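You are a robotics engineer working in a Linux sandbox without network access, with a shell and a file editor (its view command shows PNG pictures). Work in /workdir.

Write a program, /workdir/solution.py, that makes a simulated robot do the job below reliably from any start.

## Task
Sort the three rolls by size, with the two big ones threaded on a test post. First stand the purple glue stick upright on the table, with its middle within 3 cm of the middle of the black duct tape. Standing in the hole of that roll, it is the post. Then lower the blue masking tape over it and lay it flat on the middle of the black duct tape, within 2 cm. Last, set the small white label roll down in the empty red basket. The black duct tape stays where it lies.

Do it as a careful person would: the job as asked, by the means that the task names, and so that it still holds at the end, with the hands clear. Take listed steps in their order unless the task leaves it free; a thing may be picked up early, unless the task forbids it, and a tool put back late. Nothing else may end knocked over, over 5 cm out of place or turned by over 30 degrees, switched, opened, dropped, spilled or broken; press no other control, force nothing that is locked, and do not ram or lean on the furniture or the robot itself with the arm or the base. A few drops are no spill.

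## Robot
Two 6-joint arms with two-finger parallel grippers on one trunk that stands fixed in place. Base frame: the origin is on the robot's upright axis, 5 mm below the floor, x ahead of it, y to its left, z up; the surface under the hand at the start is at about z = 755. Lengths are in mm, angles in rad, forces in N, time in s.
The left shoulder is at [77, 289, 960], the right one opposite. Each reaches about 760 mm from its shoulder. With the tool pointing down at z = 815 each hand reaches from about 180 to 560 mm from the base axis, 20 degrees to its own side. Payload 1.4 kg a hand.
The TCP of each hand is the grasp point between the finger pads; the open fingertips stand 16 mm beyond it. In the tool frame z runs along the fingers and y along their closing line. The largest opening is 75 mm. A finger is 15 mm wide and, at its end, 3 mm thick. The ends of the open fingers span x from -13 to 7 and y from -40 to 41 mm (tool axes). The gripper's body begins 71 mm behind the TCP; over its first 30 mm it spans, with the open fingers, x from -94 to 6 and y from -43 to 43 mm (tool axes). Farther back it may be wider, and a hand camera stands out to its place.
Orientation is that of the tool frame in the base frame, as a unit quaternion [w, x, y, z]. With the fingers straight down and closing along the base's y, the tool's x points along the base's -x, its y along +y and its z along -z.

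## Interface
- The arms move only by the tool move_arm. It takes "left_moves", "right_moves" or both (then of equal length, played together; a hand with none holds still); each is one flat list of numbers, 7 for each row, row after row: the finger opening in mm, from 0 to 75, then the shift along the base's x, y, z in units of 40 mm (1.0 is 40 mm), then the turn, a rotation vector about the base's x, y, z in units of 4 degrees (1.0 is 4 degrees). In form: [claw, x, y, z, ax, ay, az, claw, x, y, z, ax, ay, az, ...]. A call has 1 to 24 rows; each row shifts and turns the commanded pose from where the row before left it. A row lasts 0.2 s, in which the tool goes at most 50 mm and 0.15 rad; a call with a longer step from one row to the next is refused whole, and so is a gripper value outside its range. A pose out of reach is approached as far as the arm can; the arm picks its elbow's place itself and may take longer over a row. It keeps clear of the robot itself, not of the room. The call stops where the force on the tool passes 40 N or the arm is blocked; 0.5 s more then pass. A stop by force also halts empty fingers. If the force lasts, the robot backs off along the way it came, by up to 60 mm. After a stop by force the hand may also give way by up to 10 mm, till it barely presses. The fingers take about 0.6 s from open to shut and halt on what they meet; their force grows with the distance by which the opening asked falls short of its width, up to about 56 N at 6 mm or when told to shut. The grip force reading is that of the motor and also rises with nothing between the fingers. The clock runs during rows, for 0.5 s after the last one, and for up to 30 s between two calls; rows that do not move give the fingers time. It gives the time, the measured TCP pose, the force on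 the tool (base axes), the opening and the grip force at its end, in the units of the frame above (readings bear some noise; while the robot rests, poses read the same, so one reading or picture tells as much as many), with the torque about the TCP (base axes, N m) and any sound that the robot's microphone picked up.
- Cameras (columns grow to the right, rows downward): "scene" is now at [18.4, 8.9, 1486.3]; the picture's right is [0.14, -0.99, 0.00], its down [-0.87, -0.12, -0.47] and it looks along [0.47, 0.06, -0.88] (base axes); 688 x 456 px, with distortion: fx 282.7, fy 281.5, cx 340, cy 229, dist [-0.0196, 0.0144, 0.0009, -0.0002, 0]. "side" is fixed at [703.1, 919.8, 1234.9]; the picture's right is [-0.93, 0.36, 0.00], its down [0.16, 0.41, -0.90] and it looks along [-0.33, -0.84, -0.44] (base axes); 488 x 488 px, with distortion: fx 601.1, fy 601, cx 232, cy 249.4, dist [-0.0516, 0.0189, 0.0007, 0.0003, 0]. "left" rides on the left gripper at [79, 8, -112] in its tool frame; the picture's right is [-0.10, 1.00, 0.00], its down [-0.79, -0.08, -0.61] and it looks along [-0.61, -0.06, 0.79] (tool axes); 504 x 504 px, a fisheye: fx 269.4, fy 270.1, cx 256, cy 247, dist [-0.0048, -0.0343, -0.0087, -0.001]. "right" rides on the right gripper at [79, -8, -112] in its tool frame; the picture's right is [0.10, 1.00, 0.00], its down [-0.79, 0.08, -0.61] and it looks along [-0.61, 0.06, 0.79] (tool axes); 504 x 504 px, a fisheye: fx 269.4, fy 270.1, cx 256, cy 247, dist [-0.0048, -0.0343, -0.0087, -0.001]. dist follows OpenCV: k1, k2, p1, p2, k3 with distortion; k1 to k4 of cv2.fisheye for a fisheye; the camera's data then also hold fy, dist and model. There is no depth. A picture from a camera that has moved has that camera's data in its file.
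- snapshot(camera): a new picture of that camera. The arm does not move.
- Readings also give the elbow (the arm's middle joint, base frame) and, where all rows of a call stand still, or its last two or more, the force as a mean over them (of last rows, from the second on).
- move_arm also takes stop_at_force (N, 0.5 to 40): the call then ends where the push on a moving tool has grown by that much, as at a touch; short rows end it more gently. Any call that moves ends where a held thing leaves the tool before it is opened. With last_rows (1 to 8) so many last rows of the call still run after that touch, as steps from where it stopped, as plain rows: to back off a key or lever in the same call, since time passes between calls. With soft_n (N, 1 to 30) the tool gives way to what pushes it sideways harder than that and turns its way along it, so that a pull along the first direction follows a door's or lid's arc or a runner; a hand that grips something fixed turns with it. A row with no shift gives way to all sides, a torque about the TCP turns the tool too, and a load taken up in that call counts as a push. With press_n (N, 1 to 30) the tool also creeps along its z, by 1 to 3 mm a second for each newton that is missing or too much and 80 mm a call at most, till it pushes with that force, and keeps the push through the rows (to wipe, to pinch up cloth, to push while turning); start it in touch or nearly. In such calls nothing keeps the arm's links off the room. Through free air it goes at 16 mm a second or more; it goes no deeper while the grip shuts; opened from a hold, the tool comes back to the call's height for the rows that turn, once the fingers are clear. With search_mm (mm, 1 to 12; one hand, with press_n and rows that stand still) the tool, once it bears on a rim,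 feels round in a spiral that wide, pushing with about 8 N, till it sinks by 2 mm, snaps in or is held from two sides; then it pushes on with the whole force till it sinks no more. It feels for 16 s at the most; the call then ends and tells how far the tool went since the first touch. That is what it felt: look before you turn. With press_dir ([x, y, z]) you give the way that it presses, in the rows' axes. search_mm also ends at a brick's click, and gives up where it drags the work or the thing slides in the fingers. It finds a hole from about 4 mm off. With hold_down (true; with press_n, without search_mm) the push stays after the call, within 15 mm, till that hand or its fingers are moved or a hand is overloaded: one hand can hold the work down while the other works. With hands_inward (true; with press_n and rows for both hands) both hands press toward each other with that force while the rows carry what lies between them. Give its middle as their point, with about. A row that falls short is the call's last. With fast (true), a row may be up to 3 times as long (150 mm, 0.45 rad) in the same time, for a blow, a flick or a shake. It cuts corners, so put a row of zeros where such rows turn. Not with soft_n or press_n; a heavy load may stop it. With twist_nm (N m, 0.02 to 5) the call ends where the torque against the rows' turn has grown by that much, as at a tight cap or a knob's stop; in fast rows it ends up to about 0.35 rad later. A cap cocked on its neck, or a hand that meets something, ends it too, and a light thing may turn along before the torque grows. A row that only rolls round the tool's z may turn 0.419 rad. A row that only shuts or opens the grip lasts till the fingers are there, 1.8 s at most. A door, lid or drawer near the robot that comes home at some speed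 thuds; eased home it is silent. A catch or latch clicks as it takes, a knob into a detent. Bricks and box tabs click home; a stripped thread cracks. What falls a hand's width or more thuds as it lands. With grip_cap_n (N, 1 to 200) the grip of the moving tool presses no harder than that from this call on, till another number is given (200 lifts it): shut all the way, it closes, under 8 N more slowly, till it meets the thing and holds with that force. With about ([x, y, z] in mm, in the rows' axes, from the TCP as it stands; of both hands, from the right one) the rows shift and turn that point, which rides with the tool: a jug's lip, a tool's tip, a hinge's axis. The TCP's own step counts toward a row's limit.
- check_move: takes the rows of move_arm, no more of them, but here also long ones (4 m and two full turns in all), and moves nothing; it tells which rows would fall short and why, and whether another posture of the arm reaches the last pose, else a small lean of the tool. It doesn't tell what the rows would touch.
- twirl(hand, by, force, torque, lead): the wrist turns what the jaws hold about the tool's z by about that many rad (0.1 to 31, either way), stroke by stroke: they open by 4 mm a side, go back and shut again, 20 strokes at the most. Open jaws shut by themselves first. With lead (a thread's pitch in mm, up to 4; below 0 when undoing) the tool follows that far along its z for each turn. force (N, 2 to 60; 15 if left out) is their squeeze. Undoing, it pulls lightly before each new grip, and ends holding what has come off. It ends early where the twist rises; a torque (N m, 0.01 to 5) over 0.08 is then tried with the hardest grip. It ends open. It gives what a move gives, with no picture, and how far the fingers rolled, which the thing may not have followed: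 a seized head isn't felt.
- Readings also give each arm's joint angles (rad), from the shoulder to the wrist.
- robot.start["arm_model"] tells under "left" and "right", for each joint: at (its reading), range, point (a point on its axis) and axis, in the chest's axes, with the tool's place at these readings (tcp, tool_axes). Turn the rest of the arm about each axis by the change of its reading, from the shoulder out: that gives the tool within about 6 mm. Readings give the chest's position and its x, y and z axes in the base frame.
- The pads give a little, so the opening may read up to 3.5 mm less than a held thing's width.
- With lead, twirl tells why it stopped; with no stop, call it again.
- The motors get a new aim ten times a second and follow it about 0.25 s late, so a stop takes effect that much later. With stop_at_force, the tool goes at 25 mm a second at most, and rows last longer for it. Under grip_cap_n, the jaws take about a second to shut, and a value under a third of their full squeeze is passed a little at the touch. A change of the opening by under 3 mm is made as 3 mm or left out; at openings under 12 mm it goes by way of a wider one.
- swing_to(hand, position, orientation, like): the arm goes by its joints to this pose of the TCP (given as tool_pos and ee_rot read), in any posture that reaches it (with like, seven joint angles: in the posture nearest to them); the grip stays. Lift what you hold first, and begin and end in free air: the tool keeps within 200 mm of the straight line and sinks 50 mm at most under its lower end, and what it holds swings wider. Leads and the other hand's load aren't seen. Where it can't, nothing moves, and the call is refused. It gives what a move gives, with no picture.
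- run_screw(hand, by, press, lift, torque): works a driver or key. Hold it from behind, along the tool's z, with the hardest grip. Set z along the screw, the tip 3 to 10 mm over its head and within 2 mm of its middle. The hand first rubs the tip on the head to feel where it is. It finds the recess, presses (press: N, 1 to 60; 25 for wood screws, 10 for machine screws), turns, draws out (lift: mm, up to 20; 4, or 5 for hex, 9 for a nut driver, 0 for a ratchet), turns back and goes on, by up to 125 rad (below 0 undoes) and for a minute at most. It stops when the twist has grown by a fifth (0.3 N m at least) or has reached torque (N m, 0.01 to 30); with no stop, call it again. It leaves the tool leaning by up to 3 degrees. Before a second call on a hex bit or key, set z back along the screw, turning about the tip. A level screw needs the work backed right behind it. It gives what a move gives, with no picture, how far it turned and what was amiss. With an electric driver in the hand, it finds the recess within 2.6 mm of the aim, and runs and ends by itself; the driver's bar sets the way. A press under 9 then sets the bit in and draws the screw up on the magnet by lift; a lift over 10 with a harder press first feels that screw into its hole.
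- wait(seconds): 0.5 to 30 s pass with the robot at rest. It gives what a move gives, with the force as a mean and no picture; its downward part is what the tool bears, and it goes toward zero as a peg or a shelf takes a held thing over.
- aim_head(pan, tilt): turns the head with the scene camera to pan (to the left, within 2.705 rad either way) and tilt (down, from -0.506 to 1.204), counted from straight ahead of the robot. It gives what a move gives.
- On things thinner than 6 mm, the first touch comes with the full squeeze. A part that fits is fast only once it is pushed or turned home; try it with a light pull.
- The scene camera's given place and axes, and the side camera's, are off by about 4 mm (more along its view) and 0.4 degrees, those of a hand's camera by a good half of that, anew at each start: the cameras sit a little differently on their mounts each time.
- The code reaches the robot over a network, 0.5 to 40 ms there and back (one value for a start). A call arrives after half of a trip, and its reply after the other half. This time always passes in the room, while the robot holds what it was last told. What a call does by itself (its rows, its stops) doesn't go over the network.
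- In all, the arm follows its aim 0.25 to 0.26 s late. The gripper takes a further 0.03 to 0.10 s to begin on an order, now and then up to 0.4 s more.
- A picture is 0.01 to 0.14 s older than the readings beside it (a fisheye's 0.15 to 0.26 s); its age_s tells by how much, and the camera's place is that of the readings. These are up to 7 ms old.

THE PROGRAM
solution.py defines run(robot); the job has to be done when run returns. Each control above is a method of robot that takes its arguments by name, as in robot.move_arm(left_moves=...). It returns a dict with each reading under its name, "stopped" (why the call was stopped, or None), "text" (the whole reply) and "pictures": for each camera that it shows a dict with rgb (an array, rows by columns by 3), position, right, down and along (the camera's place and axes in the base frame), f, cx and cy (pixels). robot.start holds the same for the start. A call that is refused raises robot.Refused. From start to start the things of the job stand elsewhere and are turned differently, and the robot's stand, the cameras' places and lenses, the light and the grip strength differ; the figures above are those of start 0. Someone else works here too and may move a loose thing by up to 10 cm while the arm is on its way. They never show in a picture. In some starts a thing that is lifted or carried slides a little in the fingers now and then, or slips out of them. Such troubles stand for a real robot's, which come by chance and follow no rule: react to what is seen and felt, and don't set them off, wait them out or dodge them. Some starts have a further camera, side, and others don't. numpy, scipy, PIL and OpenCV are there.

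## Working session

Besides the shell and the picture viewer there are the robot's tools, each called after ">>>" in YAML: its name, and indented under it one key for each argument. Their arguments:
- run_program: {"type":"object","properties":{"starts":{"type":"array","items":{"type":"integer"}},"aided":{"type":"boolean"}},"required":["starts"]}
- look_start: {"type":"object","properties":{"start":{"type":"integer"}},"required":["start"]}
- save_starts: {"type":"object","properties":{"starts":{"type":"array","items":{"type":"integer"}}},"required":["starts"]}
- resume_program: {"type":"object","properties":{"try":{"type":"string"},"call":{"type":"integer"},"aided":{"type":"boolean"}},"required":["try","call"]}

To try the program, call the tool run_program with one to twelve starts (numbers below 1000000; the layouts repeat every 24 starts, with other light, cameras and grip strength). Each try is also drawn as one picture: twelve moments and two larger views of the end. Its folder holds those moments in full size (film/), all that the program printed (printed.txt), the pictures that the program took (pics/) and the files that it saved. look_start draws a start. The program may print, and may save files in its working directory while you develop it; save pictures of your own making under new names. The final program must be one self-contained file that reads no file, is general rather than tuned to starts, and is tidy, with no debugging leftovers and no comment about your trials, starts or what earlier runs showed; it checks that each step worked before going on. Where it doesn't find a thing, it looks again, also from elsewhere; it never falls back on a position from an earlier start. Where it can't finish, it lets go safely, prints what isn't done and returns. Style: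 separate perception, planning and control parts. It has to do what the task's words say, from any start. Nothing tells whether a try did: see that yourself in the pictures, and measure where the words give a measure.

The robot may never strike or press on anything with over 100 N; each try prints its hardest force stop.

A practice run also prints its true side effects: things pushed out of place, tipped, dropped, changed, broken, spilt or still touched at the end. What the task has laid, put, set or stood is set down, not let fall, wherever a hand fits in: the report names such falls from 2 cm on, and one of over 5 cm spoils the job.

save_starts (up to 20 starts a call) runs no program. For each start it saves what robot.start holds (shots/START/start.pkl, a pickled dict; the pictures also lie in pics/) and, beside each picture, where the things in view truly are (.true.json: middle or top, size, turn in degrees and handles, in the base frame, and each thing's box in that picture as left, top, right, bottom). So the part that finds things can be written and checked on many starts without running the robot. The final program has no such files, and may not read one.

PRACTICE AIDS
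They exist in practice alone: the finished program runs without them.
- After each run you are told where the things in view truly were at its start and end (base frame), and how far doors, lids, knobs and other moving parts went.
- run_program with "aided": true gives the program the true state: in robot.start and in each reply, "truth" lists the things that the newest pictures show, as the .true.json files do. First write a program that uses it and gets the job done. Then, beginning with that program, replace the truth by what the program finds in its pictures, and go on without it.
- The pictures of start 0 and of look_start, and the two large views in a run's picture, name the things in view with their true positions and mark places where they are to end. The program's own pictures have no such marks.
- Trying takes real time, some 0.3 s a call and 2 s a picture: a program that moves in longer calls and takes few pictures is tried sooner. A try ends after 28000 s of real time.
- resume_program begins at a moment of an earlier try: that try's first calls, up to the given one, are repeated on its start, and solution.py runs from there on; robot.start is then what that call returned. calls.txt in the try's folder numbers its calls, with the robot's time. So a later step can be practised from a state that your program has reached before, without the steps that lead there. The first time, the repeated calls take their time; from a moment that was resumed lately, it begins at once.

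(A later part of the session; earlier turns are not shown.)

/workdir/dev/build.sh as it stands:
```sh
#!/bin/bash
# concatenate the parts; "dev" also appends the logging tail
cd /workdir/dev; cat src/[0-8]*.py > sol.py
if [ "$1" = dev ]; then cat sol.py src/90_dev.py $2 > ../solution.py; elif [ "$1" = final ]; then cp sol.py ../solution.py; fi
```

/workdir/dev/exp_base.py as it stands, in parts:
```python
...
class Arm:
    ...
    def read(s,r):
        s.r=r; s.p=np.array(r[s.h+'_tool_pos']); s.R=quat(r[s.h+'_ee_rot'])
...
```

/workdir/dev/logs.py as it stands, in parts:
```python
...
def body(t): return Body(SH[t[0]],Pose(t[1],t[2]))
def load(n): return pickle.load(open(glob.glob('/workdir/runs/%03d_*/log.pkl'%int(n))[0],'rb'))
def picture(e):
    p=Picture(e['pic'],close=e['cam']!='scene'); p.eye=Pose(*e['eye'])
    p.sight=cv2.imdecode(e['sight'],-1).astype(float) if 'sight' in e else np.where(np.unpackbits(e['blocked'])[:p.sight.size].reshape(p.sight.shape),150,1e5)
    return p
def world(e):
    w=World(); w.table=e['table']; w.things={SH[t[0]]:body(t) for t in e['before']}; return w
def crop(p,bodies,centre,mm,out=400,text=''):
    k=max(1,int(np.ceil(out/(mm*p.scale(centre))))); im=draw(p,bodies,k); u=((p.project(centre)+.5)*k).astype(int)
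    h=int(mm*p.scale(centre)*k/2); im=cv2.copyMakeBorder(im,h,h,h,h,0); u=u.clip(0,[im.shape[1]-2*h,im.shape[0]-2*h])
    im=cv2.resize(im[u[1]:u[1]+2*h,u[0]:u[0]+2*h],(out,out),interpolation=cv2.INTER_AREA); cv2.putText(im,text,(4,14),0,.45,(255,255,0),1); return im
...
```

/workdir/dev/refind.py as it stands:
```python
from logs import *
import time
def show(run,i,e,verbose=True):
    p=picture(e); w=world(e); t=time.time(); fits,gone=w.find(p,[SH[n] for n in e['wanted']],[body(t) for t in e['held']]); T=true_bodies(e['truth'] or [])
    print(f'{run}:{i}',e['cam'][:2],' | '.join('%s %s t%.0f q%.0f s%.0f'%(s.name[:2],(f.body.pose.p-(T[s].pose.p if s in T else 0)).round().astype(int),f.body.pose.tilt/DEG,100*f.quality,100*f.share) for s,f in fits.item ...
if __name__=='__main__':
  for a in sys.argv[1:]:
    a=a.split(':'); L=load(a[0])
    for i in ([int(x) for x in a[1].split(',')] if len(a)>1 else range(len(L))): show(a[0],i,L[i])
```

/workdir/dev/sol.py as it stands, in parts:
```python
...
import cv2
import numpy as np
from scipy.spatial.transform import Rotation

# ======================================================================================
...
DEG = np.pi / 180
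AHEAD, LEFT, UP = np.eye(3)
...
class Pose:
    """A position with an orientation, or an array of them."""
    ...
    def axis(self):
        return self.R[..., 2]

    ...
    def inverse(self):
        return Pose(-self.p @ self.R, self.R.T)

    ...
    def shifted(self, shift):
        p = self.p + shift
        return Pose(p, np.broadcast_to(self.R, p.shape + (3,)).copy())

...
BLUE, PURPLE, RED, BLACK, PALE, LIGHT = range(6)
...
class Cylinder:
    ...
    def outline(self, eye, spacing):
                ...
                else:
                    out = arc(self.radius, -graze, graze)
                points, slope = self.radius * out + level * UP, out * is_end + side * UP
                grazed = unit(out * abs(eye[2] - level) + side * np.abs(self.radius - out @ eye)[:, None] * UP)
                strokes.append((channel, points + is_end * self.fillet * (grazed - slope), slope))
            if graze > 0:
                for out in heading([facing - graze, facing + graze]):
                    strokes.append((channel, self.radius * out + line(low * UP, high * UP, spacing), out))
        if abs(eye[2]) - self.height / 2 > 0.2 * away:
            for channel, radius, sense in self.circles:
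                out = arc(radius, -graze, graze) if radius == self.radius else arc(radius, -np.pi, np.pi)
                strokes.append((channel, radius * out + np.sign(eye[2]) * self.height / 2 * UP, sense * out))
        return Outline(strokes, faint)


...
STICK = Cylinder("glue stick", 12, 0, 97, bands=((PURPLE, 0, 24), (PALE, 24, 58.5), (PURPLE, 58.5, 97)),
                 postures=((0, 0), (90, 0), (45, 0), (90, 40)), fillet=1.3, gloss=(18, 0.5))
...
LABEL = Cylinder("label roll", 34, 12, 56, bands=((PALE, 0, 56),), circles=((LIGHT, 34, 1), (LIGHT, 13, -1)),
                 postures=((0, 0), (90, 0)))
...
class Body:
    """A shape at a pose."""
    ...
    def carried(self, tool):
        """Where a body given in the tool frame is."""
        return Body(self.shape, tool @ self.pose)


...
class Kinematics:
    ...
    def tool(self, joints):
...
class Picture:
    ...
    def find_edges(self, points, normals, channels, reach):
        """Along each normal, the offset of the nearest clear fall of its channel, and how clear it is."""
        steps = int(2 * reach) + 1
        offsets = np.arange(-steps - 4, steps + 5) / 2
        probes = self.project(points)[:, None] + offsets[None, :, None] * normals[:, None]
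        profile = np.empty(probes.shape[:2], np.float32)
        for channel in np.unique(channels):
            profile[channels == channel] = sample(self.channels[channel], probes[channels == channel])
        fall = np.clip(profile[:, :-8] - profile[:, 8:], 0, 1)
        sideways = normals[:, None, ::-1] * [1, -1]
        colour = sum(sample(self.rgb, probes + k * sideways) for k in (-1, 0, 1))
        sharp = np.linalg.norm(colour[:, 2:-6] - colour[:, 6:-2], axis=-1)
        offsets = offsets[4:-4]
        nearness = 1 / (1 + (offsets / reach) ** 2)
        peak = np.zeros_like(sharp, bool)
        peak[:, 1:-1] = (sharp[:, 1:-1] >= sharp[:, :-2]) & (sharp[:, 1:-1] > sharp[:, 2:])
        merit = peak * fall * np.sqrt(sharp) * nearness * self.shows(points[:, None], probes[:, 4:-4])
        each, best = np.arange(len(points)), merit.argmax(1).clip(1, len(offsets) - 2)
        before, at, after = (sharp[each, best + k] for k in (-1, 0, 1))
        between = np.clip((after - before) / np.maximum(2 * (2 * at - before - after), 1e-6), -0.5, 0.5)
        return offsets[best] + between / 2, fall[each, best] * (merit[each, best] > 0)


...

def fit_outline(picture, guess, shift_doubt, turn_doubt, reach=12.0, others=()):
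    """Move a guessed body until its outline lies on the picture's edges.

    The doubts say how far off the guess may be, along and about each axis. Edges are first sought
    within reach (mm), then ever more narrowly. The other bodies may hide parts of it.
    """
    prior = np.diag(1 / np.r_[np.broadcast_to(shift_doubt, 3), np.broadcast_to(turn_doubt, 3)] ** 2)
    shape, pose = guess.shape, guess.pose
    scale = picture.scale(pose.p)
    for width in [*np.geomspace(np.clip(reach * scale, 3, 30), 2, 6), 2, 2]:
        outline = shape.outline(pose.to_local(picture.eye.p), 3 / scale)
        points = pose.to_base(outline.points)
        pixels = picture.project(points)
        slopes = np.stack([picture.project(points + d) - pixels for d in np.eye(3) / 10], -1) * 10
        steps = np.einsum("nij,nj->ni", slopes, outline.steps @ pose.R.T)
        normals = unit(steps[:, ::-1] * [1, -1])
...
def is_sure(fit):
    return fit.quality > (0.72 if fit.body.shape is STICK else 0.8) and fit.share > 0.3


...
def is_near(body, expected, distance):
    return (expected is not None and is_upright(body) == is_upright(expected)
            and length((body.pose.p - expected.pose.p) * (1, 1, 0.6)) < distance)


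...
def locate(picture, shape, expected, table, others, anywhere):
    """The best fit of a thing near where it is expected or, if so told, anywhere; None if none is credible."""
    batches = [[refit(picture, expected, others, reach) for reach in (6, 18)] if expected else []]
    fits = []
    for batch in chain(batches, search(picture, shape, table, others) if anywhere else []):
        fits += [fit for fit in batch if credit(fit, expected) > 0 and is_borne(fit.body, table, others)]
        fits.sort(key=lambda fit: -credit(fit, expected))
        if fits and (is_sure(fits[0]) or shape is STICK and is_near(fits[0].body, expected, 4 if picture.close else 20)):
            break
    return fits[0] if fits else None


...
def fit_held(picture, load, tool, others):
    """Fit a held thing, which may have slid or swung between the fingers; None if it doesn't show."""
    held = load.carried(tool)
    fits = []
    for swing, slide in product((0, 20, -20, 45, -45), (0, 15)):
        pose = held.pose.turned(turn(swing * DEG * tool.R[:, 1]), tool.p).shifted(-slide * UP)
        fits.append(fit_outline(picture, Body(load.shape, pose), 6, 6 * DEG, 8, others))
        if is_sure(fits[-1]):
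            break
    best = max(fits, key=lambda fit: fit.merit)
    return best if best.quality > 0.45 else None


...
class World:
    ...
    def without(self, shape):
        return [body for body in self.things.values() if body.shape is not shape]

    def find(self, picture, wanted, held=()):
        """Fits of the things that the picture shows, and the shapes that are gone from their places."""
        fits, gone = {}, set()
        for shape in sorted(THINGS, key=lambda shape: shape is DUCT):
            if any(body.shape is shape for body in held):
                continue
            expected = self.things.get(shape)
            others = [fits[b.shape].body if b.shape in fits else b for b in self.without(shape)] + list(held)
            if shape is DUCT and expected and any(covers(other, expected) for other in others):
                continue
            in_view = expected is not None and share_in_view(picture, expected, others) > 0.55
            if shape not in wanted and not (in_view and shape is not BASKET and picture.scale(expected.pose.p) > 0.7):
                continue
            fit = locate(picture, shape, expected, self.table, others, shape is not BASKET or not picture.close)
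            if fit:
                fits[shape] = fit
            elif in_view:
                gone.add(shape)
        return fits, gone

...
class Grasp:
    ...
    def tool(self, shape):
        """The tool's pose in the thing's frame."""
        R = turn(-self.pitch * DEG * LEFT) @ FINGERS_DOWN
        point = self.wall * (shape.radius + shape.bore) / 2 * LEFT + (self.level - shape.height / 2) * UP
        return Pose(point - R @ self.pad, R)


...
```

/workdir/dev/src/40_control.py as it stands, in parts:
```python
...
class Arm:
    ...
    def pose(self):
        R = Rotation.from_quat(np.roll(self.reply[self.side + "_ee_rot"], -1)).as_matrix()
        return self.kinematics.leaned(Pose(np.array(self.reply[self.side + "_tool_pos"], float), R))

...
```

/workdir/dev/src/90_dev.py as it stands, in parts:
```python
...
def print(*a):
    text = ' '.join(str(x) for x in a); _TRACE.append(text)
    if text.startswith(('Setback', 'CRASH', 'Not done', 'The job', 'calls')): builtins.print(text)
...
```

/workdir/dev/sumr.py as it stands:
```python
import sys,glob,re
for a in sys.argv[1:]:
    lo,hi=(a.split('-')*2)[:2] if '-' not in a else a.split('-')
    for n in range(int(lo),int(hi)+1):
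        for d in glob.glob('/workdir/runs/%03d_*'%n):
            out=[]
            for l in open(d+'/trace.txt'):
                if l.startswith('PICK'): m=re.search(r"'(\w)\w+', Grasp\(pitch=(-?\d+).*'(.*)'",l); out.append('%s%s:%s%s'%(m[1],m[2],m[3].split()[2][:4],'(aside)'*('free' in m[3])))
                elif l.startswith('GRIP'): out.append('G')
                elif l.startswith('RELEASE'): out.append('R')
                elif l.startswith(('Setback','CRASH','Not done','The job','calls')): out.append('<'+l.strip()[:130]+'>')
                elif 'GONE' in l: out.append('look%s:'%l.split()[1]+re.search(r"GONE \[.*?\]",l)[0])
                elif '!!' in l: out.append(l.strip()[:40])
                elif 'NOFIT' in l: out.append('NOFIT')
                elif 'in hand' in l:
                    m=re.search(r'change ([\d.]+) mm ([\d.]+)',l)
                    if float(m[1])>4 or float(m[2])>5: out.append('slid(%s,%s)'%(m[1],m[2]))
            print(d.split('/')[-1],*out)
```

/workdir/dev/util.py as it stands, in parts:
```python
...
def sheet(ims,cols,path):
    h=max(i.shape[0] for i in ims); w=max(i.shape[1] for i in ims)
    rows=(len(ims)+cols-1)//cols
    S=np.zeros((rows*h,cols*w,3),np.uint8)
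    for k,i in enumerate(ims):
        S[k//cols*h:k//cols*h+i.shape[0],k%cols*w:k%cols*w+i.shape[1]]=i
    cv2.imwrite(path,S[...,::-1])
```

View /workdir/runs/006_start0/film.png

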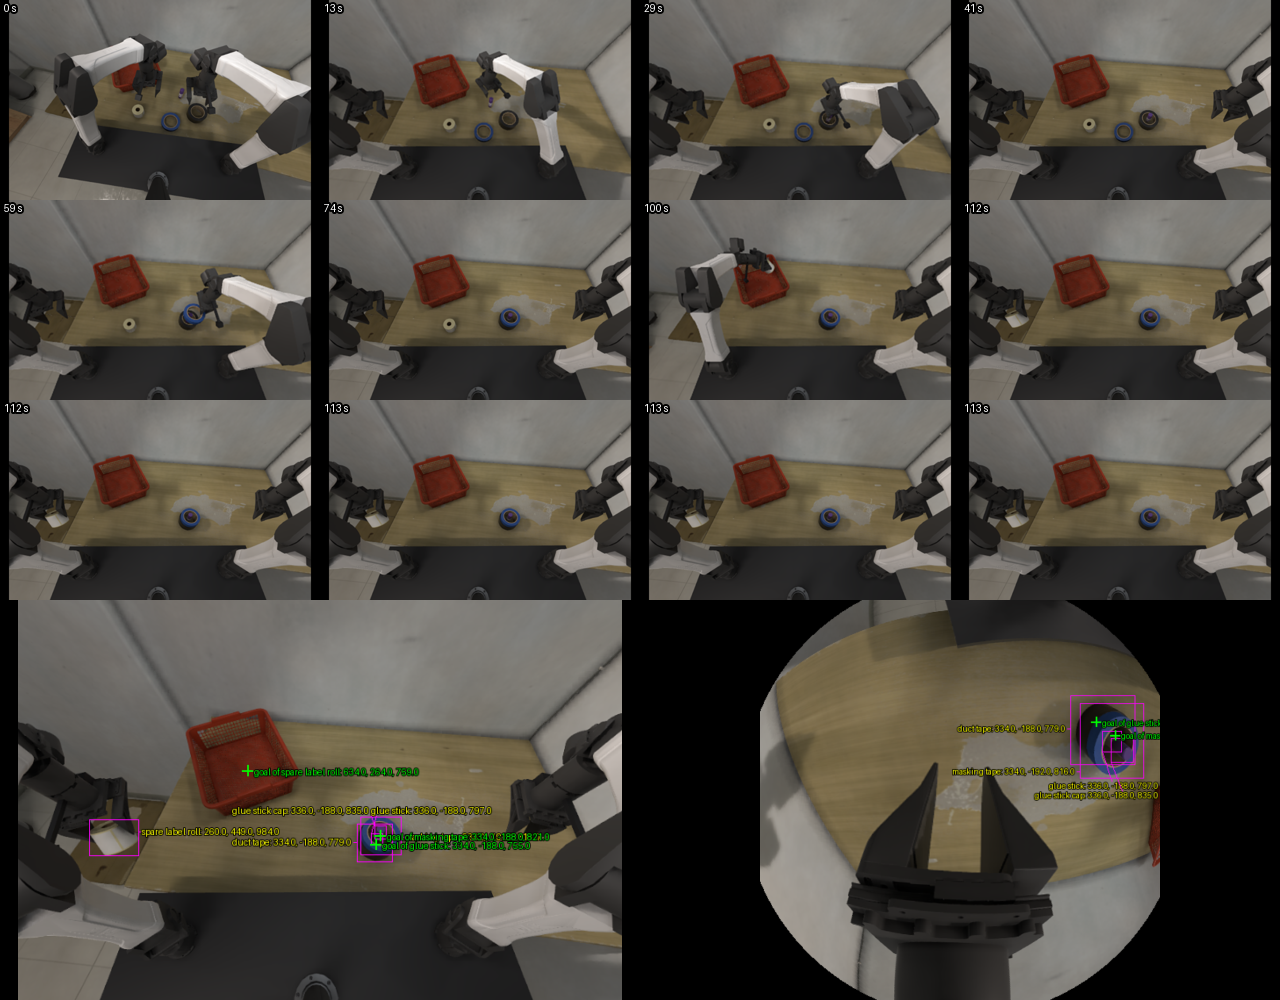

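```bash
cd /workdir/dev && ls ../runs && python - <<'E'
s=open('logs.py').read()
s=s.replace("def load(n): return pickle.load(open(glob.glob('/workdir/runs/%03d_*/log.pkl'%int(n))[0],'rb'))",
"""def rundir(n):
    n=str(n).split('.'); return sorted(glob.glob('/workdir/runs/%03d_%s'%(int(n[0]),'start'+n[1] if len(n)>1 else '*')))[0]
def load(n): return pickle.load(open(rundir(n)+'/log.pkl','rb'))""")
open('logs.py','w').write(s)
s=open('sumr.py').read().replace("for d in glob.glob('/workdir/runs/%03d_*'%n):","for d in sorted(glob.glob('/workdir/runs/%03d_*'%n),key=lambda d:(len(d),d)):"); open('sumr.py','w').write(s)
E
python logs.py 6.0:18 6.0:20 6.0:22 6.0:23 6.0:24 6.0:26
```

```text
002_start0
003_start0
004_start0
005_start0
006_start0
006_start1
006_start2
```

View /workdir/dev/a.png

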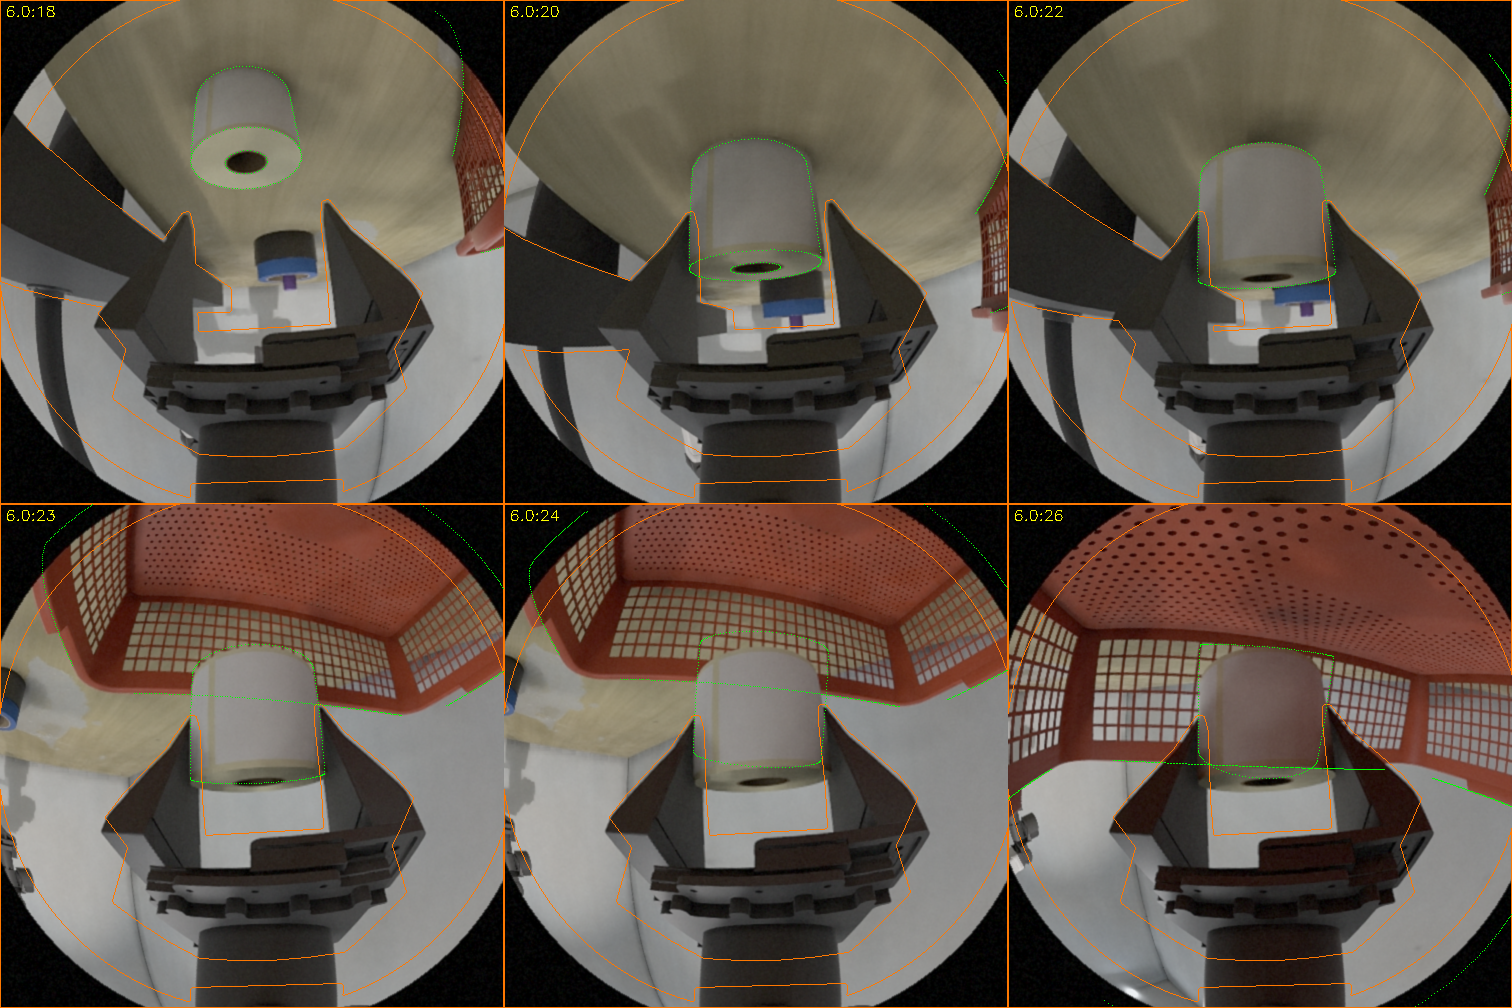

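```bash
cd /workdir/dev && cat > ed.py <<'E'
def ed(f,*pairs):
    p='/workdir/dev/src/'+[x for x in __import__('os').listdir('/workdir/dev/src') if x.startswith(f)][0]; s=open(p).read()
    for a,b in zip(pairs[::2],pairs[1::2]):
        assert s.count(a)==1,(f,s.count(a),a)
        s=s.replace(a,b)
    open(p,'w').write(s)
E
python - <<'E'
from ed import ed
ed('10',"""        fall = np.clip(profile[:, :-8] - profile[:, 8:], 0, 1)
""","""        fall = profile[:, :-8] - profile[:, 8:]
        backlit = self.close & (channels == PALE)       # from low down, a bright wall may be behind it
        fall = np.clip(np.maximum(fall, -0.7 * fall * backlit[:, None]), 0, 1)
""",
"def fit_outline(picture, guess, shift_doubt, turn_doubt, reach=12.0, others=()):","def fit_outline(picture, guess, shift_doubt, turn_doubt, reach, others=(), axes=np.eye(3)):",
"along and about each axis. Edges","along and about each of the axes. Edges",
"""    prior = np.diag(1 / np.r_[np.broadcast_to(shift_doubt, 3), np.broadcast_to(turn_doubt, 3)] ** 2)
""","""    prior = block_diag(*(axes / np.square(doubt) @ axes.T for doubt in (shift_doubt, turn_doubt)))
""")
ed('00',"import numpy as np\n","import numpy as np\nfrom scipy.linalg import block_diag\n",
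"if abs(eye[2]) - self.height / 2 > 0.2 * away:","if (abs(eye[2]) - self.height / 2) * self.radius > 1.6 * spacing * away:")
ed('20',"""        fits.append(fit_outline(picture, Body(load.shape, pose), 6, 6 * DEG, 8, others))
        if is_sure(fits[-1]):
            break
    best = max(fits, key=lambda fit: fit.merit)
    return best if best.quality > 0.45 else None
""","""        doubts = (6, 1, 6), np.array([1, 6, 1]) * DEG
        fits.append(fit_outline(picture, Body(load.shape, pose), *doubts, 8, others, tool.R))
        if is_sure(fits[-1]):
            break
    fits.append(fit_outline(picture, held, 0.3, 0.3 * DEG, 1, others))
    best = max(fits, key=lambda fit: fit.quality + 0.1 * (fit is fits[-1]))
    return best if best.quality > 0.45 else None
""")
E
./build.sh; cat > held.py <<'E'
from logs import *
ims=[]
for a in sys.argv[1:]:
    a=a.split(':'); L=load(a[0])
    for i in ([int(x) for x in a[1].split(',')] if len(a)>1 else range(len(L))):
        e=L[i]
        if not e.get('heldin'): continue
        ld,tp,tR=e['heldin']; tool=Pose(tp,tR); p=picture(e); ld=body(ld)
        if len(a)>2: ld=body(L[int(a[2])]['heldin'][0])
        f=fit_held(p,ld,tool,world(e).without(ld.shape))
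        if f: b=f.body.carried(tool.inverse()); print(a[0],i,ld.shape.name,b.pose.p,b.pose.axis/DEG,'q%.2f s%.2f'%(f.quality,f.share))
        else: print(a[0],i,'nofit')
        ims.append(crop(p,[f.body] if f else [],ld.carried(tool).pose.p,150,text='%s:%d'%(a[0],i)))
sheet(ims[:16],min(4,len(ims)),'a.png')
E
python held.py 6.0:4,5,6,13 6.0:22,23,24,26:22; python refind.py 6.0:0,1,2,3,7,9,10,11,16,18,19,20,21
```

```text
6.0 4 glue stick [ 0.6  0.  18.4] [ -8.1  -0.4 -56.7] q0.60 s0.99
6.0 5 glue stick [ 0.7  0.1 18.2] [ -8.2  -0.6 -56.7] q0.64 s0.99
6.0 6 glue stick [ 0.7  0.1 18.3] [ -8.2  -0.7 -56.7] q0.61 s0.99
6.0 13 masking tape [-1.9 46.  10.1] [ -9.9  -0.3 -56.4] q0.97 s0.83
6.0 22 label roll [0.3 0.  5.7] [-33.7   0.2 -46.3] q0.71 s1.00
6.0 23 label roll [0.4 0.2 5.7] [-33.9   0.  -46.2] q0.74 s1.00
6.0 24 label roll [0.4 0.2 5.8] [-33.9   0.1 -46.2] q0.72 s1.00
6.0 26 label roll [0.3 0.2 5.9] [-33.9   0.1 -46.2] q0.89 s1.00
6.0:0 sc ba [635 270 812] t0 q89 s100 | ma [2 3 2] t0 q98 s100 | la [1 4 0] t0 q95 s100 | gl [3 4 0] t0 q75 s100 | du [3 4 0] t0 q100 s100  0.6s
6.0:1 ri la [ 7 22  8] t5 q90 s65 | gl [-4  2  2] t2 q86 s100 | du [-9  9  0] t0 q100 s20  0.3s
6.0:2 ri gl [-1 -3  1] t1 q91 s100 | du [-6  4  1] t0 q100 s29  0.3s
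6.0:3 ri gl [-3 -2 -1] t1 q81 s100 | du [-8  5  0] t0 q100 s22  0.3s
6.0:7 ri ma [8 3 1] t0 q99 s100 | gl [-2  0  4] t1 q85 s100 | du [-1  0  1] t0 q98 s91  0.1s
6.0:9 ri ma [-3  2  1] t1 q98 s95 | gl [-14   1   8] t1 q87 s41 | du [-11  -1   0] t0 q100 s48  0.3s
6.0:10 ri ma [-3  1  1] t0 q98 s89 | du [-12  -2   1] t0 q100 s43  0.1s
6.0:11 ri ma [-3  2  0] t0 q97 s84 | du [-12  -1   1] t0 q96 s40  0.2s
6.0:16 ri ma [2 1 1] t0 q98 s92 | gl [1 1 2] t1 q76 s100  0.1s
6.0:18 le ba [629 267 812] t0 q100 s26 | la [-1  0 -1] t1 q87 s100  0.1s
6.0:19 le ba [628 265 814] t1 q91 s25 | la [-1  0  0] t0 q85 s100  0.1s
6.0:20 le ba [626 264 815] t0 q88 s21 | la [-1  1  0] t0 q68 s100  0.4s
6.0:21 le ba [621 264 815] t1 q80 s18 | la [-4 -5 -1] t0 q61 s100  0.4s
```

View /workdir/dev/a.png

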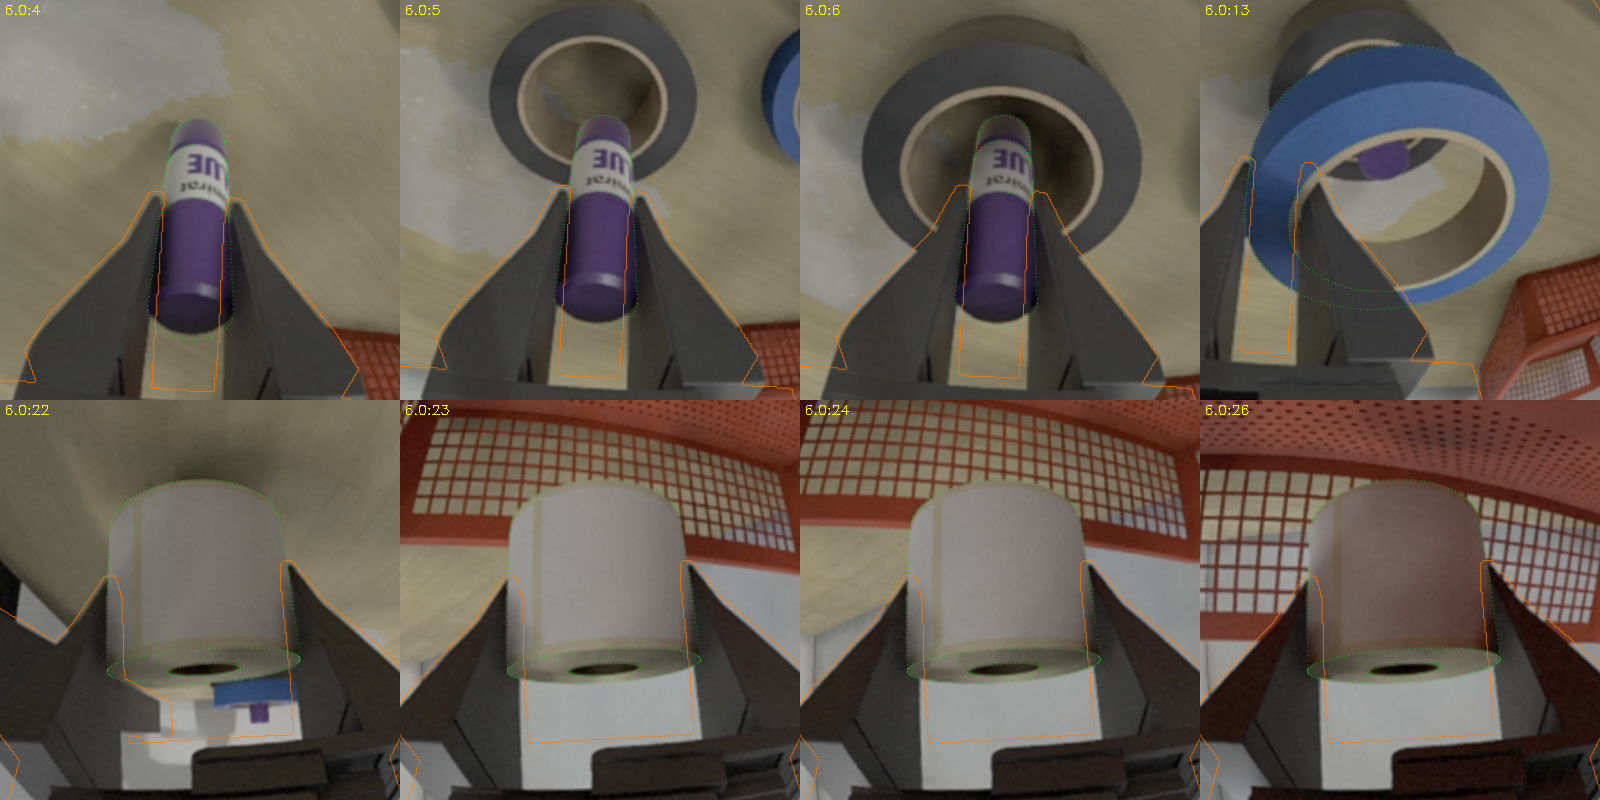

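```bash
cd /workdir/dev && python - <<'E'
from ed import ed
ed('20',"""            expected = self.things.get(shape)
""","""            expected = self.things.get(shape)
            if expected and not picture.close and abs(expected.foot - self.table) < 20:
                expected = Body(shape, expected.pose.shifted((self.table - expected.foot) * UP))
""",
"shape is STICK and is_near(fits[0].body, expected, 4 if picture.close else 20)","shape in (STICK, LABEL) and is_near(fits[0].body, expected, 5 if picture.close else 20)")
E
./build.sh dev
```

```text
(no output)
```

>>> run_program:
  starts: [0,1,2,3,4,5]
  aided: true

```text
start 0: the program ran to its end; ended at 124 s after 111 calls; force stops 0; side effects: none; picture: runs/007_start0/film.png
truly, at the start (base frame, mm): glue stick middle [447.0, -84.0, 797.0], turned -97.0 degrees; sorting table top [500.0, -172.0, 755.0], turned -97.0 degrees; masking tape middle [262.0, -34.0, 768.0], turned 69.0 degrees; duct tape middle [334.0, -188.0, 779.0], turned -97.0 degrees; spare label roll middle [298.0, 167.0, 783.0], turned -117.0 degrees; spare basket top [634.0, 264.0, 759.0], turned -156.0 degrees; glue stick cap middle [447.0, -84.0, 835.0], turned -97.0 degrees; spare basket middle [634.0, 264.0, 815.0], turned -156.0 degrees
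truly, at the end (base frame, mm): glue stick middle [337.0, -190.0, 797.0], turned -111.0 degrees; sorting table top [500.0, -172.0, 755.0], turned -97.0 degrees; masking tape middle [333.0, -187.0, 816.0], turned 161.0 degrees; duct tape middle [334.0, -188.0, 779.0], turned -97.0 degrees; spare label roll middle [609.0, 181.0, 787.0], turned -79.0 degrees; spare basket top [634.0, 264.0, 759.0], turned -156.0 degrees; glue stick cap middle [337.0, -190.0, 835.0], turned -111.0 degrees
The job is done.
calls 111 looks 30 cpu 8

start 1: the program ran to its end; ended at 200 s after 167 calls; force stops 0; side effects: label roll is still touched; picture: runs/007_start1/film.png
truly, at the start (base frame, mm): glue stick middle [505.0, -26.0, 799.0], turned -96.0 degrees; sorting table top [555.0, -158.0, 757.0], turned -96.0 degrees; masking tape middle [290.0, -114.0, 770.0], turned 132.0 degrees; duct tape middle [451.0, -129.0, 781.0], turned -96.0 degrees; spare label roll middle [288.0, 279.0, 785.0], turned -136.0 degrees; spare basket top [685.0, 245.0, 761.0], turned 162.0 degrees; glue stick cap middle [505.0, -26.0, 837.0], turned -96.0 degrees; left drawer of the table middle [410.0, 157.0, 662.0], slid to 0.0 (shut 0.0, open 310.0); spare basket middle [685.0, 245.0, 817.0], turned 162.0 degrees
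truly, at the end (base frame, mm): glue stick middle [456.0, -129.0, 799.0], turned -111.0 degrees; sorting table top [555.0, -158.0, 757.0], turned -96.0 degrees; masking tape middle [451.0, -135.0, 818.0], turned 89.0 degrees; duct tape middle [451.0, -129.0, 781.0], turned -96.0 degrees; spare label roll middle [252.0, 452.0, 974.0], turned -116.0 degrees; spare basket top [685.0, 245.0, 761.0], turned 162.0 degrees; glue stick cap middle [456.0, -129.0, 837.0], turned -111.0 degrees
truly, parts that move: left drawer of the table slides from 0 (shut) to 310 (open) mm: 0 at the start, 0 to 0 on the way, 0 at the end
Setback: there is no room or reach for the hand.
Setback: there is no room or reach for the hand.
Setback: there is no room or reach for the hand.
Setback: there is no room or reach for the hand.
Setback: there is no room or reach for the hand.
Setback: there is no room or reach for the hand.
Setback: there is no room or reach for the hand.
Setback: there is no room or reach for the hand.
Setback: there is no room or reach for the hand.
Setback: there is no room or reach for the hand.
Setback: there is no room or reach for the hand.
Setback: there is no room or reach for the hand.
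Setback: there is no room or reach for the hand.
Not done: set the label roll in the basket.
calls 167 looks 54 cpu 17

start 2: the program ran to its end; ended at 137 s after 118 calls; force stops 0; side effects: none; picture: runs/007_start2/film.png
truly, at the start (base frame, mm): glue stick middle [539.0, -71.0, 785.0], turned -93.0 degrees; sorting table top [604.0, -29.0, 743.0], turned -93.0 degrees; masking tape middle [311.0, -148.0, 756.0], turned 34.0 degrees; duct tape middle [577.0, -203.0, 767.0], turned -93.0 degrees; spare label roll middle [317.0, 210.0, 771.0], turned -137.0 degrees; spare basket top [709.0, 188.0, 747.0], turned -72.0 degrees; glue stick cap middle [539.0, -71.0, 823.0], turned -93.0 degrees; left drawer of the table middle [446.0, 280.0, 648.0], slid to 0.0 (shut 0.0, open 310.0); right drawer of the table middle [414.0, -319.0, 648.0], slid to 0.0 (shut 0.0, open 310.0); spare basket middle [709.0, 188.0, 803.0], turned -72.0 degrees
truly, at the end (base frame, mm): glue stick middle [580.0, -202.0, 785.0], turned -108.0 degrees; sorting table top [604.0, -29.0, 743.0], turned -93.0 degrees; masking tape middle [578.0, -208.0, 804.0], turned 19.0 degrees; duct tape middle [577.0, -203.0, 767.0], turned -93.0 degrees; spare label roll middle [602.0, 258.0, 775.0], turned -47.0 degrees; spare basket top [709.0, 188.0, 747.0], turned -72.0 degrees; right drawer of the table middle [414.0, -319.0, 648.0], slid to 0.0 (shut 0.0, open 310.0); left drawer of the table middle [446.0, 280.0, 648.0], slid to 0.0 (shut 0.0, open 310.0); glue stick cap middle [580.0, -202.0, 823.0], turned -108.0 degrees
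truly, parts that move: left drawer of the table slides from 0 (shut) to 310 (open) mm: 0 at the start, 0 to 0 on the way, 0 at the end; right drawer of the table slides from 0 (shut) to 310 (open) mm: 0 at the start, 0 to 0 on the way, 0 at the end
Setback: the basket is not where it was.
The job is done.
calls 118 looks 34 cpu 10

start 3: the program ran to its end; ended at 148 s after 120 calls; force stops 0; side effects: none; picture: runs/007_start3/film.png
truly, at the start (base frame, mm): glue stick middle [445.0, -18.0, 788.0], turned -91.0 degrees; sorting table top [506.0, -96.0, 746.0], turned -91.0 degrees; masking tape middle [285.0, -22.0, 759.0], turned -49.0 degrees; duct tape middle [515.0, -124.0, 770.0], turned -91.0 degrees; spare label roll middle [260.0, 229.0, 774.0], turned -127.0 degrees; spare basket top [652.0, 259.0, 750.0], turned 113.0 degrees; glue stick cap middle [445.0, -18.0, 826.0], turned -91.0 degrees; spare basket middle [652.0, 259.0, 806.0], turned 113.0 degrees
truly, at the end (base frame, mm): glue stick middle [518.0, -123.0, 788.0], turned -106.0 degrees; sorting table top [506.0, -96.0, 746.0], turned -91.0 degrees; masking tape middle [516.0, -130.0, 807.0], turned -137.0 degrees; duct tape middle [515.0, -124.0, 770.0], turned -91.0 degrees; spare label roll middle [696.0, 328.0, 778.0], turned -28.0 degrees; spare basket top [652.0, 259.0, 750.0], turned 113.0 degrees; glue stick cap middle [518.0, -123.0, 826.0], turned -106.0 degrees
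Setback: something is under the right hand.
The job is done.
calls 120 looks 33 cpu 7

start 4: the program ran to its end; ended at 139 s after 108 calls; force stops 0; side effects: none; picture: runs/007_start4/film.png
truly, at the start (base frame, mm): glue stick middle [433.0, -185.0, 801.0], turned -95.0 degrees; sorting table top [501.0, -125.0, 759.0], turned -95.0 degrees; masking tape middle [239.0, -283.0, 771.0], turned 81.0 degrees; duct tape middle [373.0, -272.0, 783.0], turned -95.0 degrees; spare label roll middle [276.0, 109.0, 787.0], turned -83.0 degrees; spare basket top [556.0, 162.0, 763.0], turned -10.0 degrees; glue stick cap middle [433.0, -185.0, 839.0], turned -95.0 degrees; spare basket middle [556.0, 162.0, 819.0], turned -10.0 degrees
truly, at the end (base frame, mm): glue stick middle [372.0, -275.0, 801.0], turned -112.0 degrees; sorting table top [501.0, -125.0, 759.0], turned -95.0 degrees; masking tape middle [374.0, -278.0, 819.0], turned 9.0 degrees; duct tape middle [373.0, -272.0, 783.0], turned -95.0 degrees; spare label roll middle [504.0, 168.0, 791.0], turned 11.0 degrees; spare basket top [556.0, 162.0, 763.0], turned -10.0 degrees; glue stick cap middle [372.0, -275.0, 839.0], turned -112.0 degrees
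Setback: the fingers did not close on the label roll as they should.
The job is done.
calls 108 looks 30 cpu 12

start 5: the program ran to its end; ended at 397 s after 312 calls; force stops 0; side effects: none; picture: runs/007_start5/film.png
truly, at the start (base frame, mm): glue stick middle [445.0, -187.0, 796.0], turned -96.0 degrees; sorting table top [513.0, -140.0, 754.0], turned -96.0 degrees; masking tape middle [219.0, -251.0, 766.0], turned -163.0 degrees; duct tape middle [477.0, -272.0, 778.0], turned -96.0 degrees; spare label roll middle [252.0, -26.0, 782.0], turned -59.0 degrees; glue stick cap middle [445.0, -187.0, 834.0], turned -96.0 degrees; spare basket middle [599.0, 113.0, 814.0], turned -68.0 degrees
truly, at the end (base frame, mm): glue stick middle [477.0, -273.0, 796.0], turned -74.0 degrees; sorting table top [513.0, -140.0, 754.0], turned -96.0 degrees; masking tape middle [477.0, -270.0, 814.0], turned -53.0 degrees; duct tape middle [477.0, -272.0, 778.0], turned -96.0 degrees; spare label roll middle [639.0, 173.0, 786.0], turned -9.0 degrees; spare basket top [599.0, 113.0, 758.0], turned -68.0 degrees; glue stick cap middle [477.0, -273.0, 834.0], turned -74.0 degrees
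Setback: the glue stick slipped out of the fingers.
Setback: the fingers did not close on the label roll as they should.
Setback: there is no room or reach for the hand.
Setback: the hand could not be lined up.
Setback: the hand could not be lined up.
Setback: the hand could not be lined up.
Setback: the basket is not where it was.
The job is done.
calls 312 looks 92 cpu 23
```

```bash
cd /workdir/dev; sed -i "s/            print(d.split('\/')\[-1\],\*out)/            import itertools\n            print(d.split('\/')[-1],*[k+('x%d'%n if n>1 else '') for k,n in ((k,len(list(g))) for k,g in itertools.groupby(out))])/" sumr.py; python sumr.py 7; cat > tr.sh <<'E'
#!/bin/bash
# tr.sh run start firstlook lastlook
awk -v a=$3 -v b=$4 '/^  look /{n=$2} n>=a && n<=b' /workdir/runs/$(printf %03d $1)_start$2/trace.txt | sed -e "s/('true', /T/; s/\.0,/,/g; s/\.0\]/]/g; s/ lean .*//; s/  */ /g; s/, wall.*pad=([^)]*))//" | cut -c1-170
E
chmod +x tr.sh; grep -n "Setback" ../runs/007_start1/trace.txt | head -1; grep -B200 -m1 Setback ../runs/007_start1/trace.txt | grep -E "^  look" | tail -1
```

```text
007_start0 r10:glue G slid(4.4,2.1) R r0:mask G R l36:labe G R <The job is done.> <calls 111 looks 30 cpu 8>
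007_start1 r20:glue G slid(9.0,2.7) R r10:mask G R l20:labe G slid(17.6,20.0) <Setback: there is no room or reach for the hand.> NOFITx2 R l20:labe G slid(18.4,20.6) slid(16.1,15.3) NOFITx2 slid(11.1,17.5) <Setback: there is no room or reach for the hand.>x12 <Not done: set the label roll in the basket.> <calls 167 looks 54 cpu 17>
007_start2 r20:glue G R r20:mask G R l28:labe G <Setback: the basket is not where it was.> R <The job is done.> <calls 118 looks 34 cpu 10>
007_start3 r20:glue G slid(5.9,1.7) R r10:mask G <Setback: something is under the right hand.> R l44:labe G R <The job is done.> <calls 120 looks 33 cpu 7>
007_start4 r10:glue G R r0:mask G slid(4.9,0.5) R l20:labe look18:GONE ['label roll'] look19:GONE ['label roll'] G <Setback: the fingers did not close on the label roll as they should.> l10:labe G NOFIT slid(17.0,1.0) R <The job is done.> <calls 108 looks 30 cpu 12>
007_start5 r10:glue G slid(24.2,1.2) <Setback: the glue stick slipped out of the fingers.> r10:glue G R r0:mask G slid(5.3,0.8) R l36:labe look24:GONE ['label roll'] G <Setback: the fingers did not close on the label roll as they should.> l44:labe <Setback: there is no room or reach for the hand.> l44:labe G slid(4.8,1.3) <Setback: the hand could not be lined up.> slid(8.8,2.3) slid(5.7,0.4) <Setback: the hand could not be lined up.>x2 slid(3.6,9.3) <Setback: the basket is not where it was.> R <The job is done.> <calls 312 looks 92 cpu 23>
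188:Setback: there is no room or reach for the hand.
  look 27 call 100 left table 755.9 0.0s  
```

```bash
cd /workdir/dev && ./tr.sh 7 1 19 25; ./tr.sh 7 4 17 23;  python logs.py 7.1:21:label 7.1:22:label 7.1:23:label 7.1:24:label  7.4:17:label 7.4:18:label 7.4:19:label 7.4:23:label 7.5:22:label 7.5:23:label 7.5:24:label 7.5:27:label
```

```text
 look 19 call 76 scene table 762.0 0.1s UNSEEN ['duct tape']
 basket [682.0 246.8 819.7] ax [-0.2 -0.2] q0.91 s1.00 
 maskin [457.4 -137.1 815.9] ax [0.1 -0.1] q0.93 s0.77 T[451, -135, 818], 0)
 label [286.1 280.3 790] ax [-0.0 -0.1] q0.98 s1.00 T[288, 279, 785], 0)
 glue s [456.8 -128.4 810.5] ax [-0.0 0] q0.78 s0.81 T[456, -129, 799], 0)
PICK ('left', Grasp(pitch=20, level=44, 'set the label roll in the basket')
 l line_up call 77 to [285.1 276.2 883.7] by [33.4 -174.3 -105.1] err [-1.9 -0.4 0.1] [-0.6 0.2 0] F [3.1, 0.6, 0.4] w 75.1
 l settle call 78 to [285.1 276.2 883.7] by [1.9 0.4 -0.1] err [-1.0 -0.3 0.1] [-0.0 -0.0 -0.2] F [0.3, 1.4, -0.8] w 75.1
 look 20 call 79 left table 762.0 0.1s 
 basket [678.2 247.8 808.6] ax [1.4 2.8] q0.98 s0.63 T[685, 245, 817], 0)
 label [285.7 275.0 784.8] ax [1.2 1.3] q0.96 s1.00 T[288, 279, 785], 0)
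 l settle call 80 to [286.6 273.2 839.9] by [2.5 -2.7 -43.9] err [2.6 0.8 3.8] [0.8 -1.2 -0] F [1.9, -1, 1.4] w 75.1
 l settle call 81 to [287.4 273.5 841] by [-1.8 -0.5 -2.7] err [-1.5 -0.3 -1.8] [-0.0 0.4 -0] F [0.9, -0.5, 0.9] w 75.1
 look 21 call 82 left table 756.9 0.1s 
 basket [678.2 250.4 814.4] ax [0.4 0.8] q1.00 s0.66 T[685, 245, 817], 0)
 label [287.0 278.1 784.7] ax [0.3 0.3] q0.86 s1.00 T[288, 279, 785], 0)
 l settle call 83 to [286.1 274.3 803.5] by [0.2 1.1 -35.7] err [1.6 0.2 0.8] [0.1 -0.0 0.1] F [-0.5, -0.7, 2] w 75.1
 look 22 call 84 left table 756.8 0.1s 
 basket [666.5 254.4 817.9] ax [0.9 -0.9] q0.87 s0.67 T[685, 245, 817], 0)
 label [286.9 278.6 783.9] ax [-0.1 0.2] q0.70 s1.00 T[288, 279, 785], 0)
GRIP left
 l new call 86 to [286.6 274.2 842.4] by [0.0 0.0 38.5] err [-6.0 0.7 -6.7] [0.1 1.5 0.3] F [0.5, -0.9, -4.7] w 67.2
 in hand [2.9 -0.0 19.6] [-19.7 -0.0 -53.8] change 1.2 mm 0.2 deg
 look 23 call 87 left table 755.9 0.0s 
 basket [677.1 247.9 816.3] ax [0.1 0.4] q1.00 s0.65 T[685, 245, 817], 0)
 label [281.5 279.2 816.4] ax [1.6 0] q0.83 s1.00 held T[282, 279, 817], 1)
PLACE ('left', 'set the label roll in the basket', 67.2, 35.5)
 l line_up call 88 to [562.5 283.7 954.7] by [281.9 8.8 119] err [4.3 -0.9 4.8] [2.1 0.8 0.6] F [-3.9, 0, -1.2] w 67.2
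 l settle call 89 to [562.5 283.7 954.7] by [-4.3 0.9 -4.8] err [-1.0 0.1 -13.6] [0.3 1.8 -0.3] F [12.5, -0.6, 1.6] w 67.2
 l settle call 90 to [562.2 283.7 948.5] by [0.7 -0.1 7.4] err [0.4 0.1 2.3] [-0.0 -0.3 -0.4] F [14.6, -1.5, 2.7] w 67.2
 in hand [3.2 -0.1 19.2] [-19.8 0.1 -53.8] change 0.5 mm 0.2 deg
 look 24 call 91 left table 755.9 0.0s 
 basket [685.1 248.4 815.1] ax [-0.7 0.5] q0.73 s0.91 T[685, 245, 817], 0)
 label [566.1 282.7 931.3] ax [0.0 0] q0.81 s1.00 held T[566, 281, 931], 1)
 l line_up call 92 to [552.5 225.5 953.2] by [-10.1 -58.3 2.4] err [-0.2 1.2 -1] [-0.5 0.2 0.1] F [8.6, 0.7, 2] w 67.2
 l settle call 93 to [552.5 225.5 953.2] by [0.2 -1.2 1] err [-0.5 0.3 -0.7] [-0.0 0.1 -0.1] F [6.6, -0.9, -0.2] w 67.2
 in hand [3.3 -0.1 18.9] [-19.8 0.2 -53.8] change 0.2 mm 0.1 deg
 look 25 call 94 left table 755.9 0.0s 
 basket [684.2 248.5 815.2] ax [0.3 1.4] q0.87 s0.83 T[685, 245, 817], 0)
 label [555.7 224.6 933.3] ax [0.2 0.2] q0.89 s1.00 held T[556, 225, 933], 1)
 l settle call 95 to [551.8 225.2 823.1] by [-0.2 -0.6 -129.4] err [1.3 -2.1 15.7] [-0.6 -1.5 -0.3] F [-0.3, 0.2, 1] w 67.2
 l settle call 96 to [552.2 224.6 827.8] by [-0.9 1.5 -11] err [-3.4 1.2 -5.1] [0.3 0.4 0.2] F [-5.7, 1.7, 0] w 67.2
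 l settle call 97 to [550.9 225.4 822.7] by [2.1 -0.4 0] err [0.3 -0.4 0.9] [0.2 -0.2 0.2] F [2.5, -0.3, -1.1] w 67.2
 in hand [3.3 -0.2 19] [-19.8 0.2 -53.8] change 0.1 mm 0.0 deg
 look 17 call 64 left table 768.4 0.1s 
 basket [554.9 155.4 818.2] ax [0.0 1.2] q1.00 s0.34 T[556, 162, 819], 0)
 label [277.4 96.9 789.6] ax [-2.1 1.6] q0.97 s1.00 T[276, 109, 787], 0)
 l settle call 65 to [269.8 98.4 844.3] by [-2.9 -5.3 -44.2] err [0.9 -0.7 0.1] [0.1 -0.0 -0] F [0.2, 0.5, 2.9] w 75.2
 l settle call 66 to [270.0 98.2 844.3] by [-0.7 0.5 -0.1] err [0.4 -0.1 -0.1] [0.2 -0.0 0] F [0.1, -0.4, 1.4] w 75.2
 look 18 call 67 left table 761.3 0.6s GONE ['label roll'] UNSEEN ['label roll']
 basket [555.7 156.9 810.8] ax [0.2 0] q0.83 s0.17 T[556, 162, 819], 0)
 l settle call 68 to [269.8 98.4 808.1] by [-0.6 0.3 -36.1] err [-0.2 -0.2 0.9] [0.1 -0.0 -0] F [0.6, 0, 2.4] w 75.2
 look 19 call 69 left table 761.3 0.5s GONE ['label roll'] UNSEEN ['label roll', 'basket']
GRIP left
Setback: the fingers did not close on the label roll as they should.
 l survey call 72 to [250.0 450.0 990] by [-18.3 350.4 182.9] err [-0.5 -1.6 -2.6] [-2.6 0.2 0.4] F [-1.7, -1.6, -1.4] w 74.4
 look 20 call 73 scene table 761.3 0.3s UNSEEN ['duct tape']
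 basket [559.2 157.3 812.8] ax [0.3 0.5] q0.90 s1.00 
 maskin [378.2 -277.7 814.7] ax [-0.1 0.1] q0.99 s0.73 T[374, -278, 819], 0)
 label [316.3 26.7 788.3] ax [-0.1 0] q0.97 s1.00 T[312, 29, 787], 0)
 glue s [373.7 -272.1 809.8] ax [-0.0 0] q0.85 s0.80 T[372, -275, 801], 0)
PICK ('left', Grasp(pitch=10, level=34, 'set the label roll in the basket')
 l line_up call 75 to [319.5 28.5 872.7] by [70.0 -419.9 -114.7] err [1.8 1.7 6.6] [-0.5 3.0 0.8] F [1.7, 0.7, 2.2] w 74.4
 l settle call 76 to [319.5 28.5 872.7] by [-1.8 -1.7 -6.6] err [-0.9 0.2 -5.9] [0.3 1.0 -0.7] F [5.4, -4.9, 0.8] w 74.4
 look 21 call 77 left table 761.3 0.1s 
 basket [545.4 166.5 814.8] ax [0.3 -1] q0.89 s0.36 T[556, 162, 819], 0)
 label [308.4 25.4 788.5] ax [1.7 0.5] q0.83 s0.52 T[312, 29, 787], 0)
 l settle call 78 to [312.5 27.5 843.4] by [-6.1 -1.2 -23.4] err [1.2 -1.4 4.7] [-0.2 -0.6 -0.4] F [1.1, 0.1, 2.5] w 74.4
 l settle call 79 to [312.9 27.1 844.8] by [-0.8 1.0 -3.3] err [-0.8 0.4 -0.2] [-0.1 -0.2 -0] F [0.8, 1.5, 0] w 74.4
 look 22 call 80 left table 760.4 0.1s 
 basket [544.7 167.3 818.4] ax [-0.4 -0.7] q0.96 s0.35 T[556, 162, 819], 0)
 label [307.9 25.2 788.8] ax [1.4 -0.5] q0.57 s0.55 T[312, 29, 787], 0)
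 l settle call 81 to [311.1 27.0 798.2] by [-1.0 -0.5 -46.4] err [0.9 -0.8 0.7] [-0.2 -0.2 0.2] F [0.1, -0.1, 0.6] w 74.4
 look 23 call 82 left table 760.8 1.0s UNSEEN ['label roll']
 basket [542.1 164.4 821] ax [-0.7 -0.8] q0.97 s0.28 T[556, 162, 819], 0)
GRIP left
 l new call 84 to [312.2 26.1 837.4] by [0.0 0.0 38.5] err [-4.9 6.4 -14.4] [1.7 1.4 0.2] F [1.3, -0.6, -4] w 67.6
```

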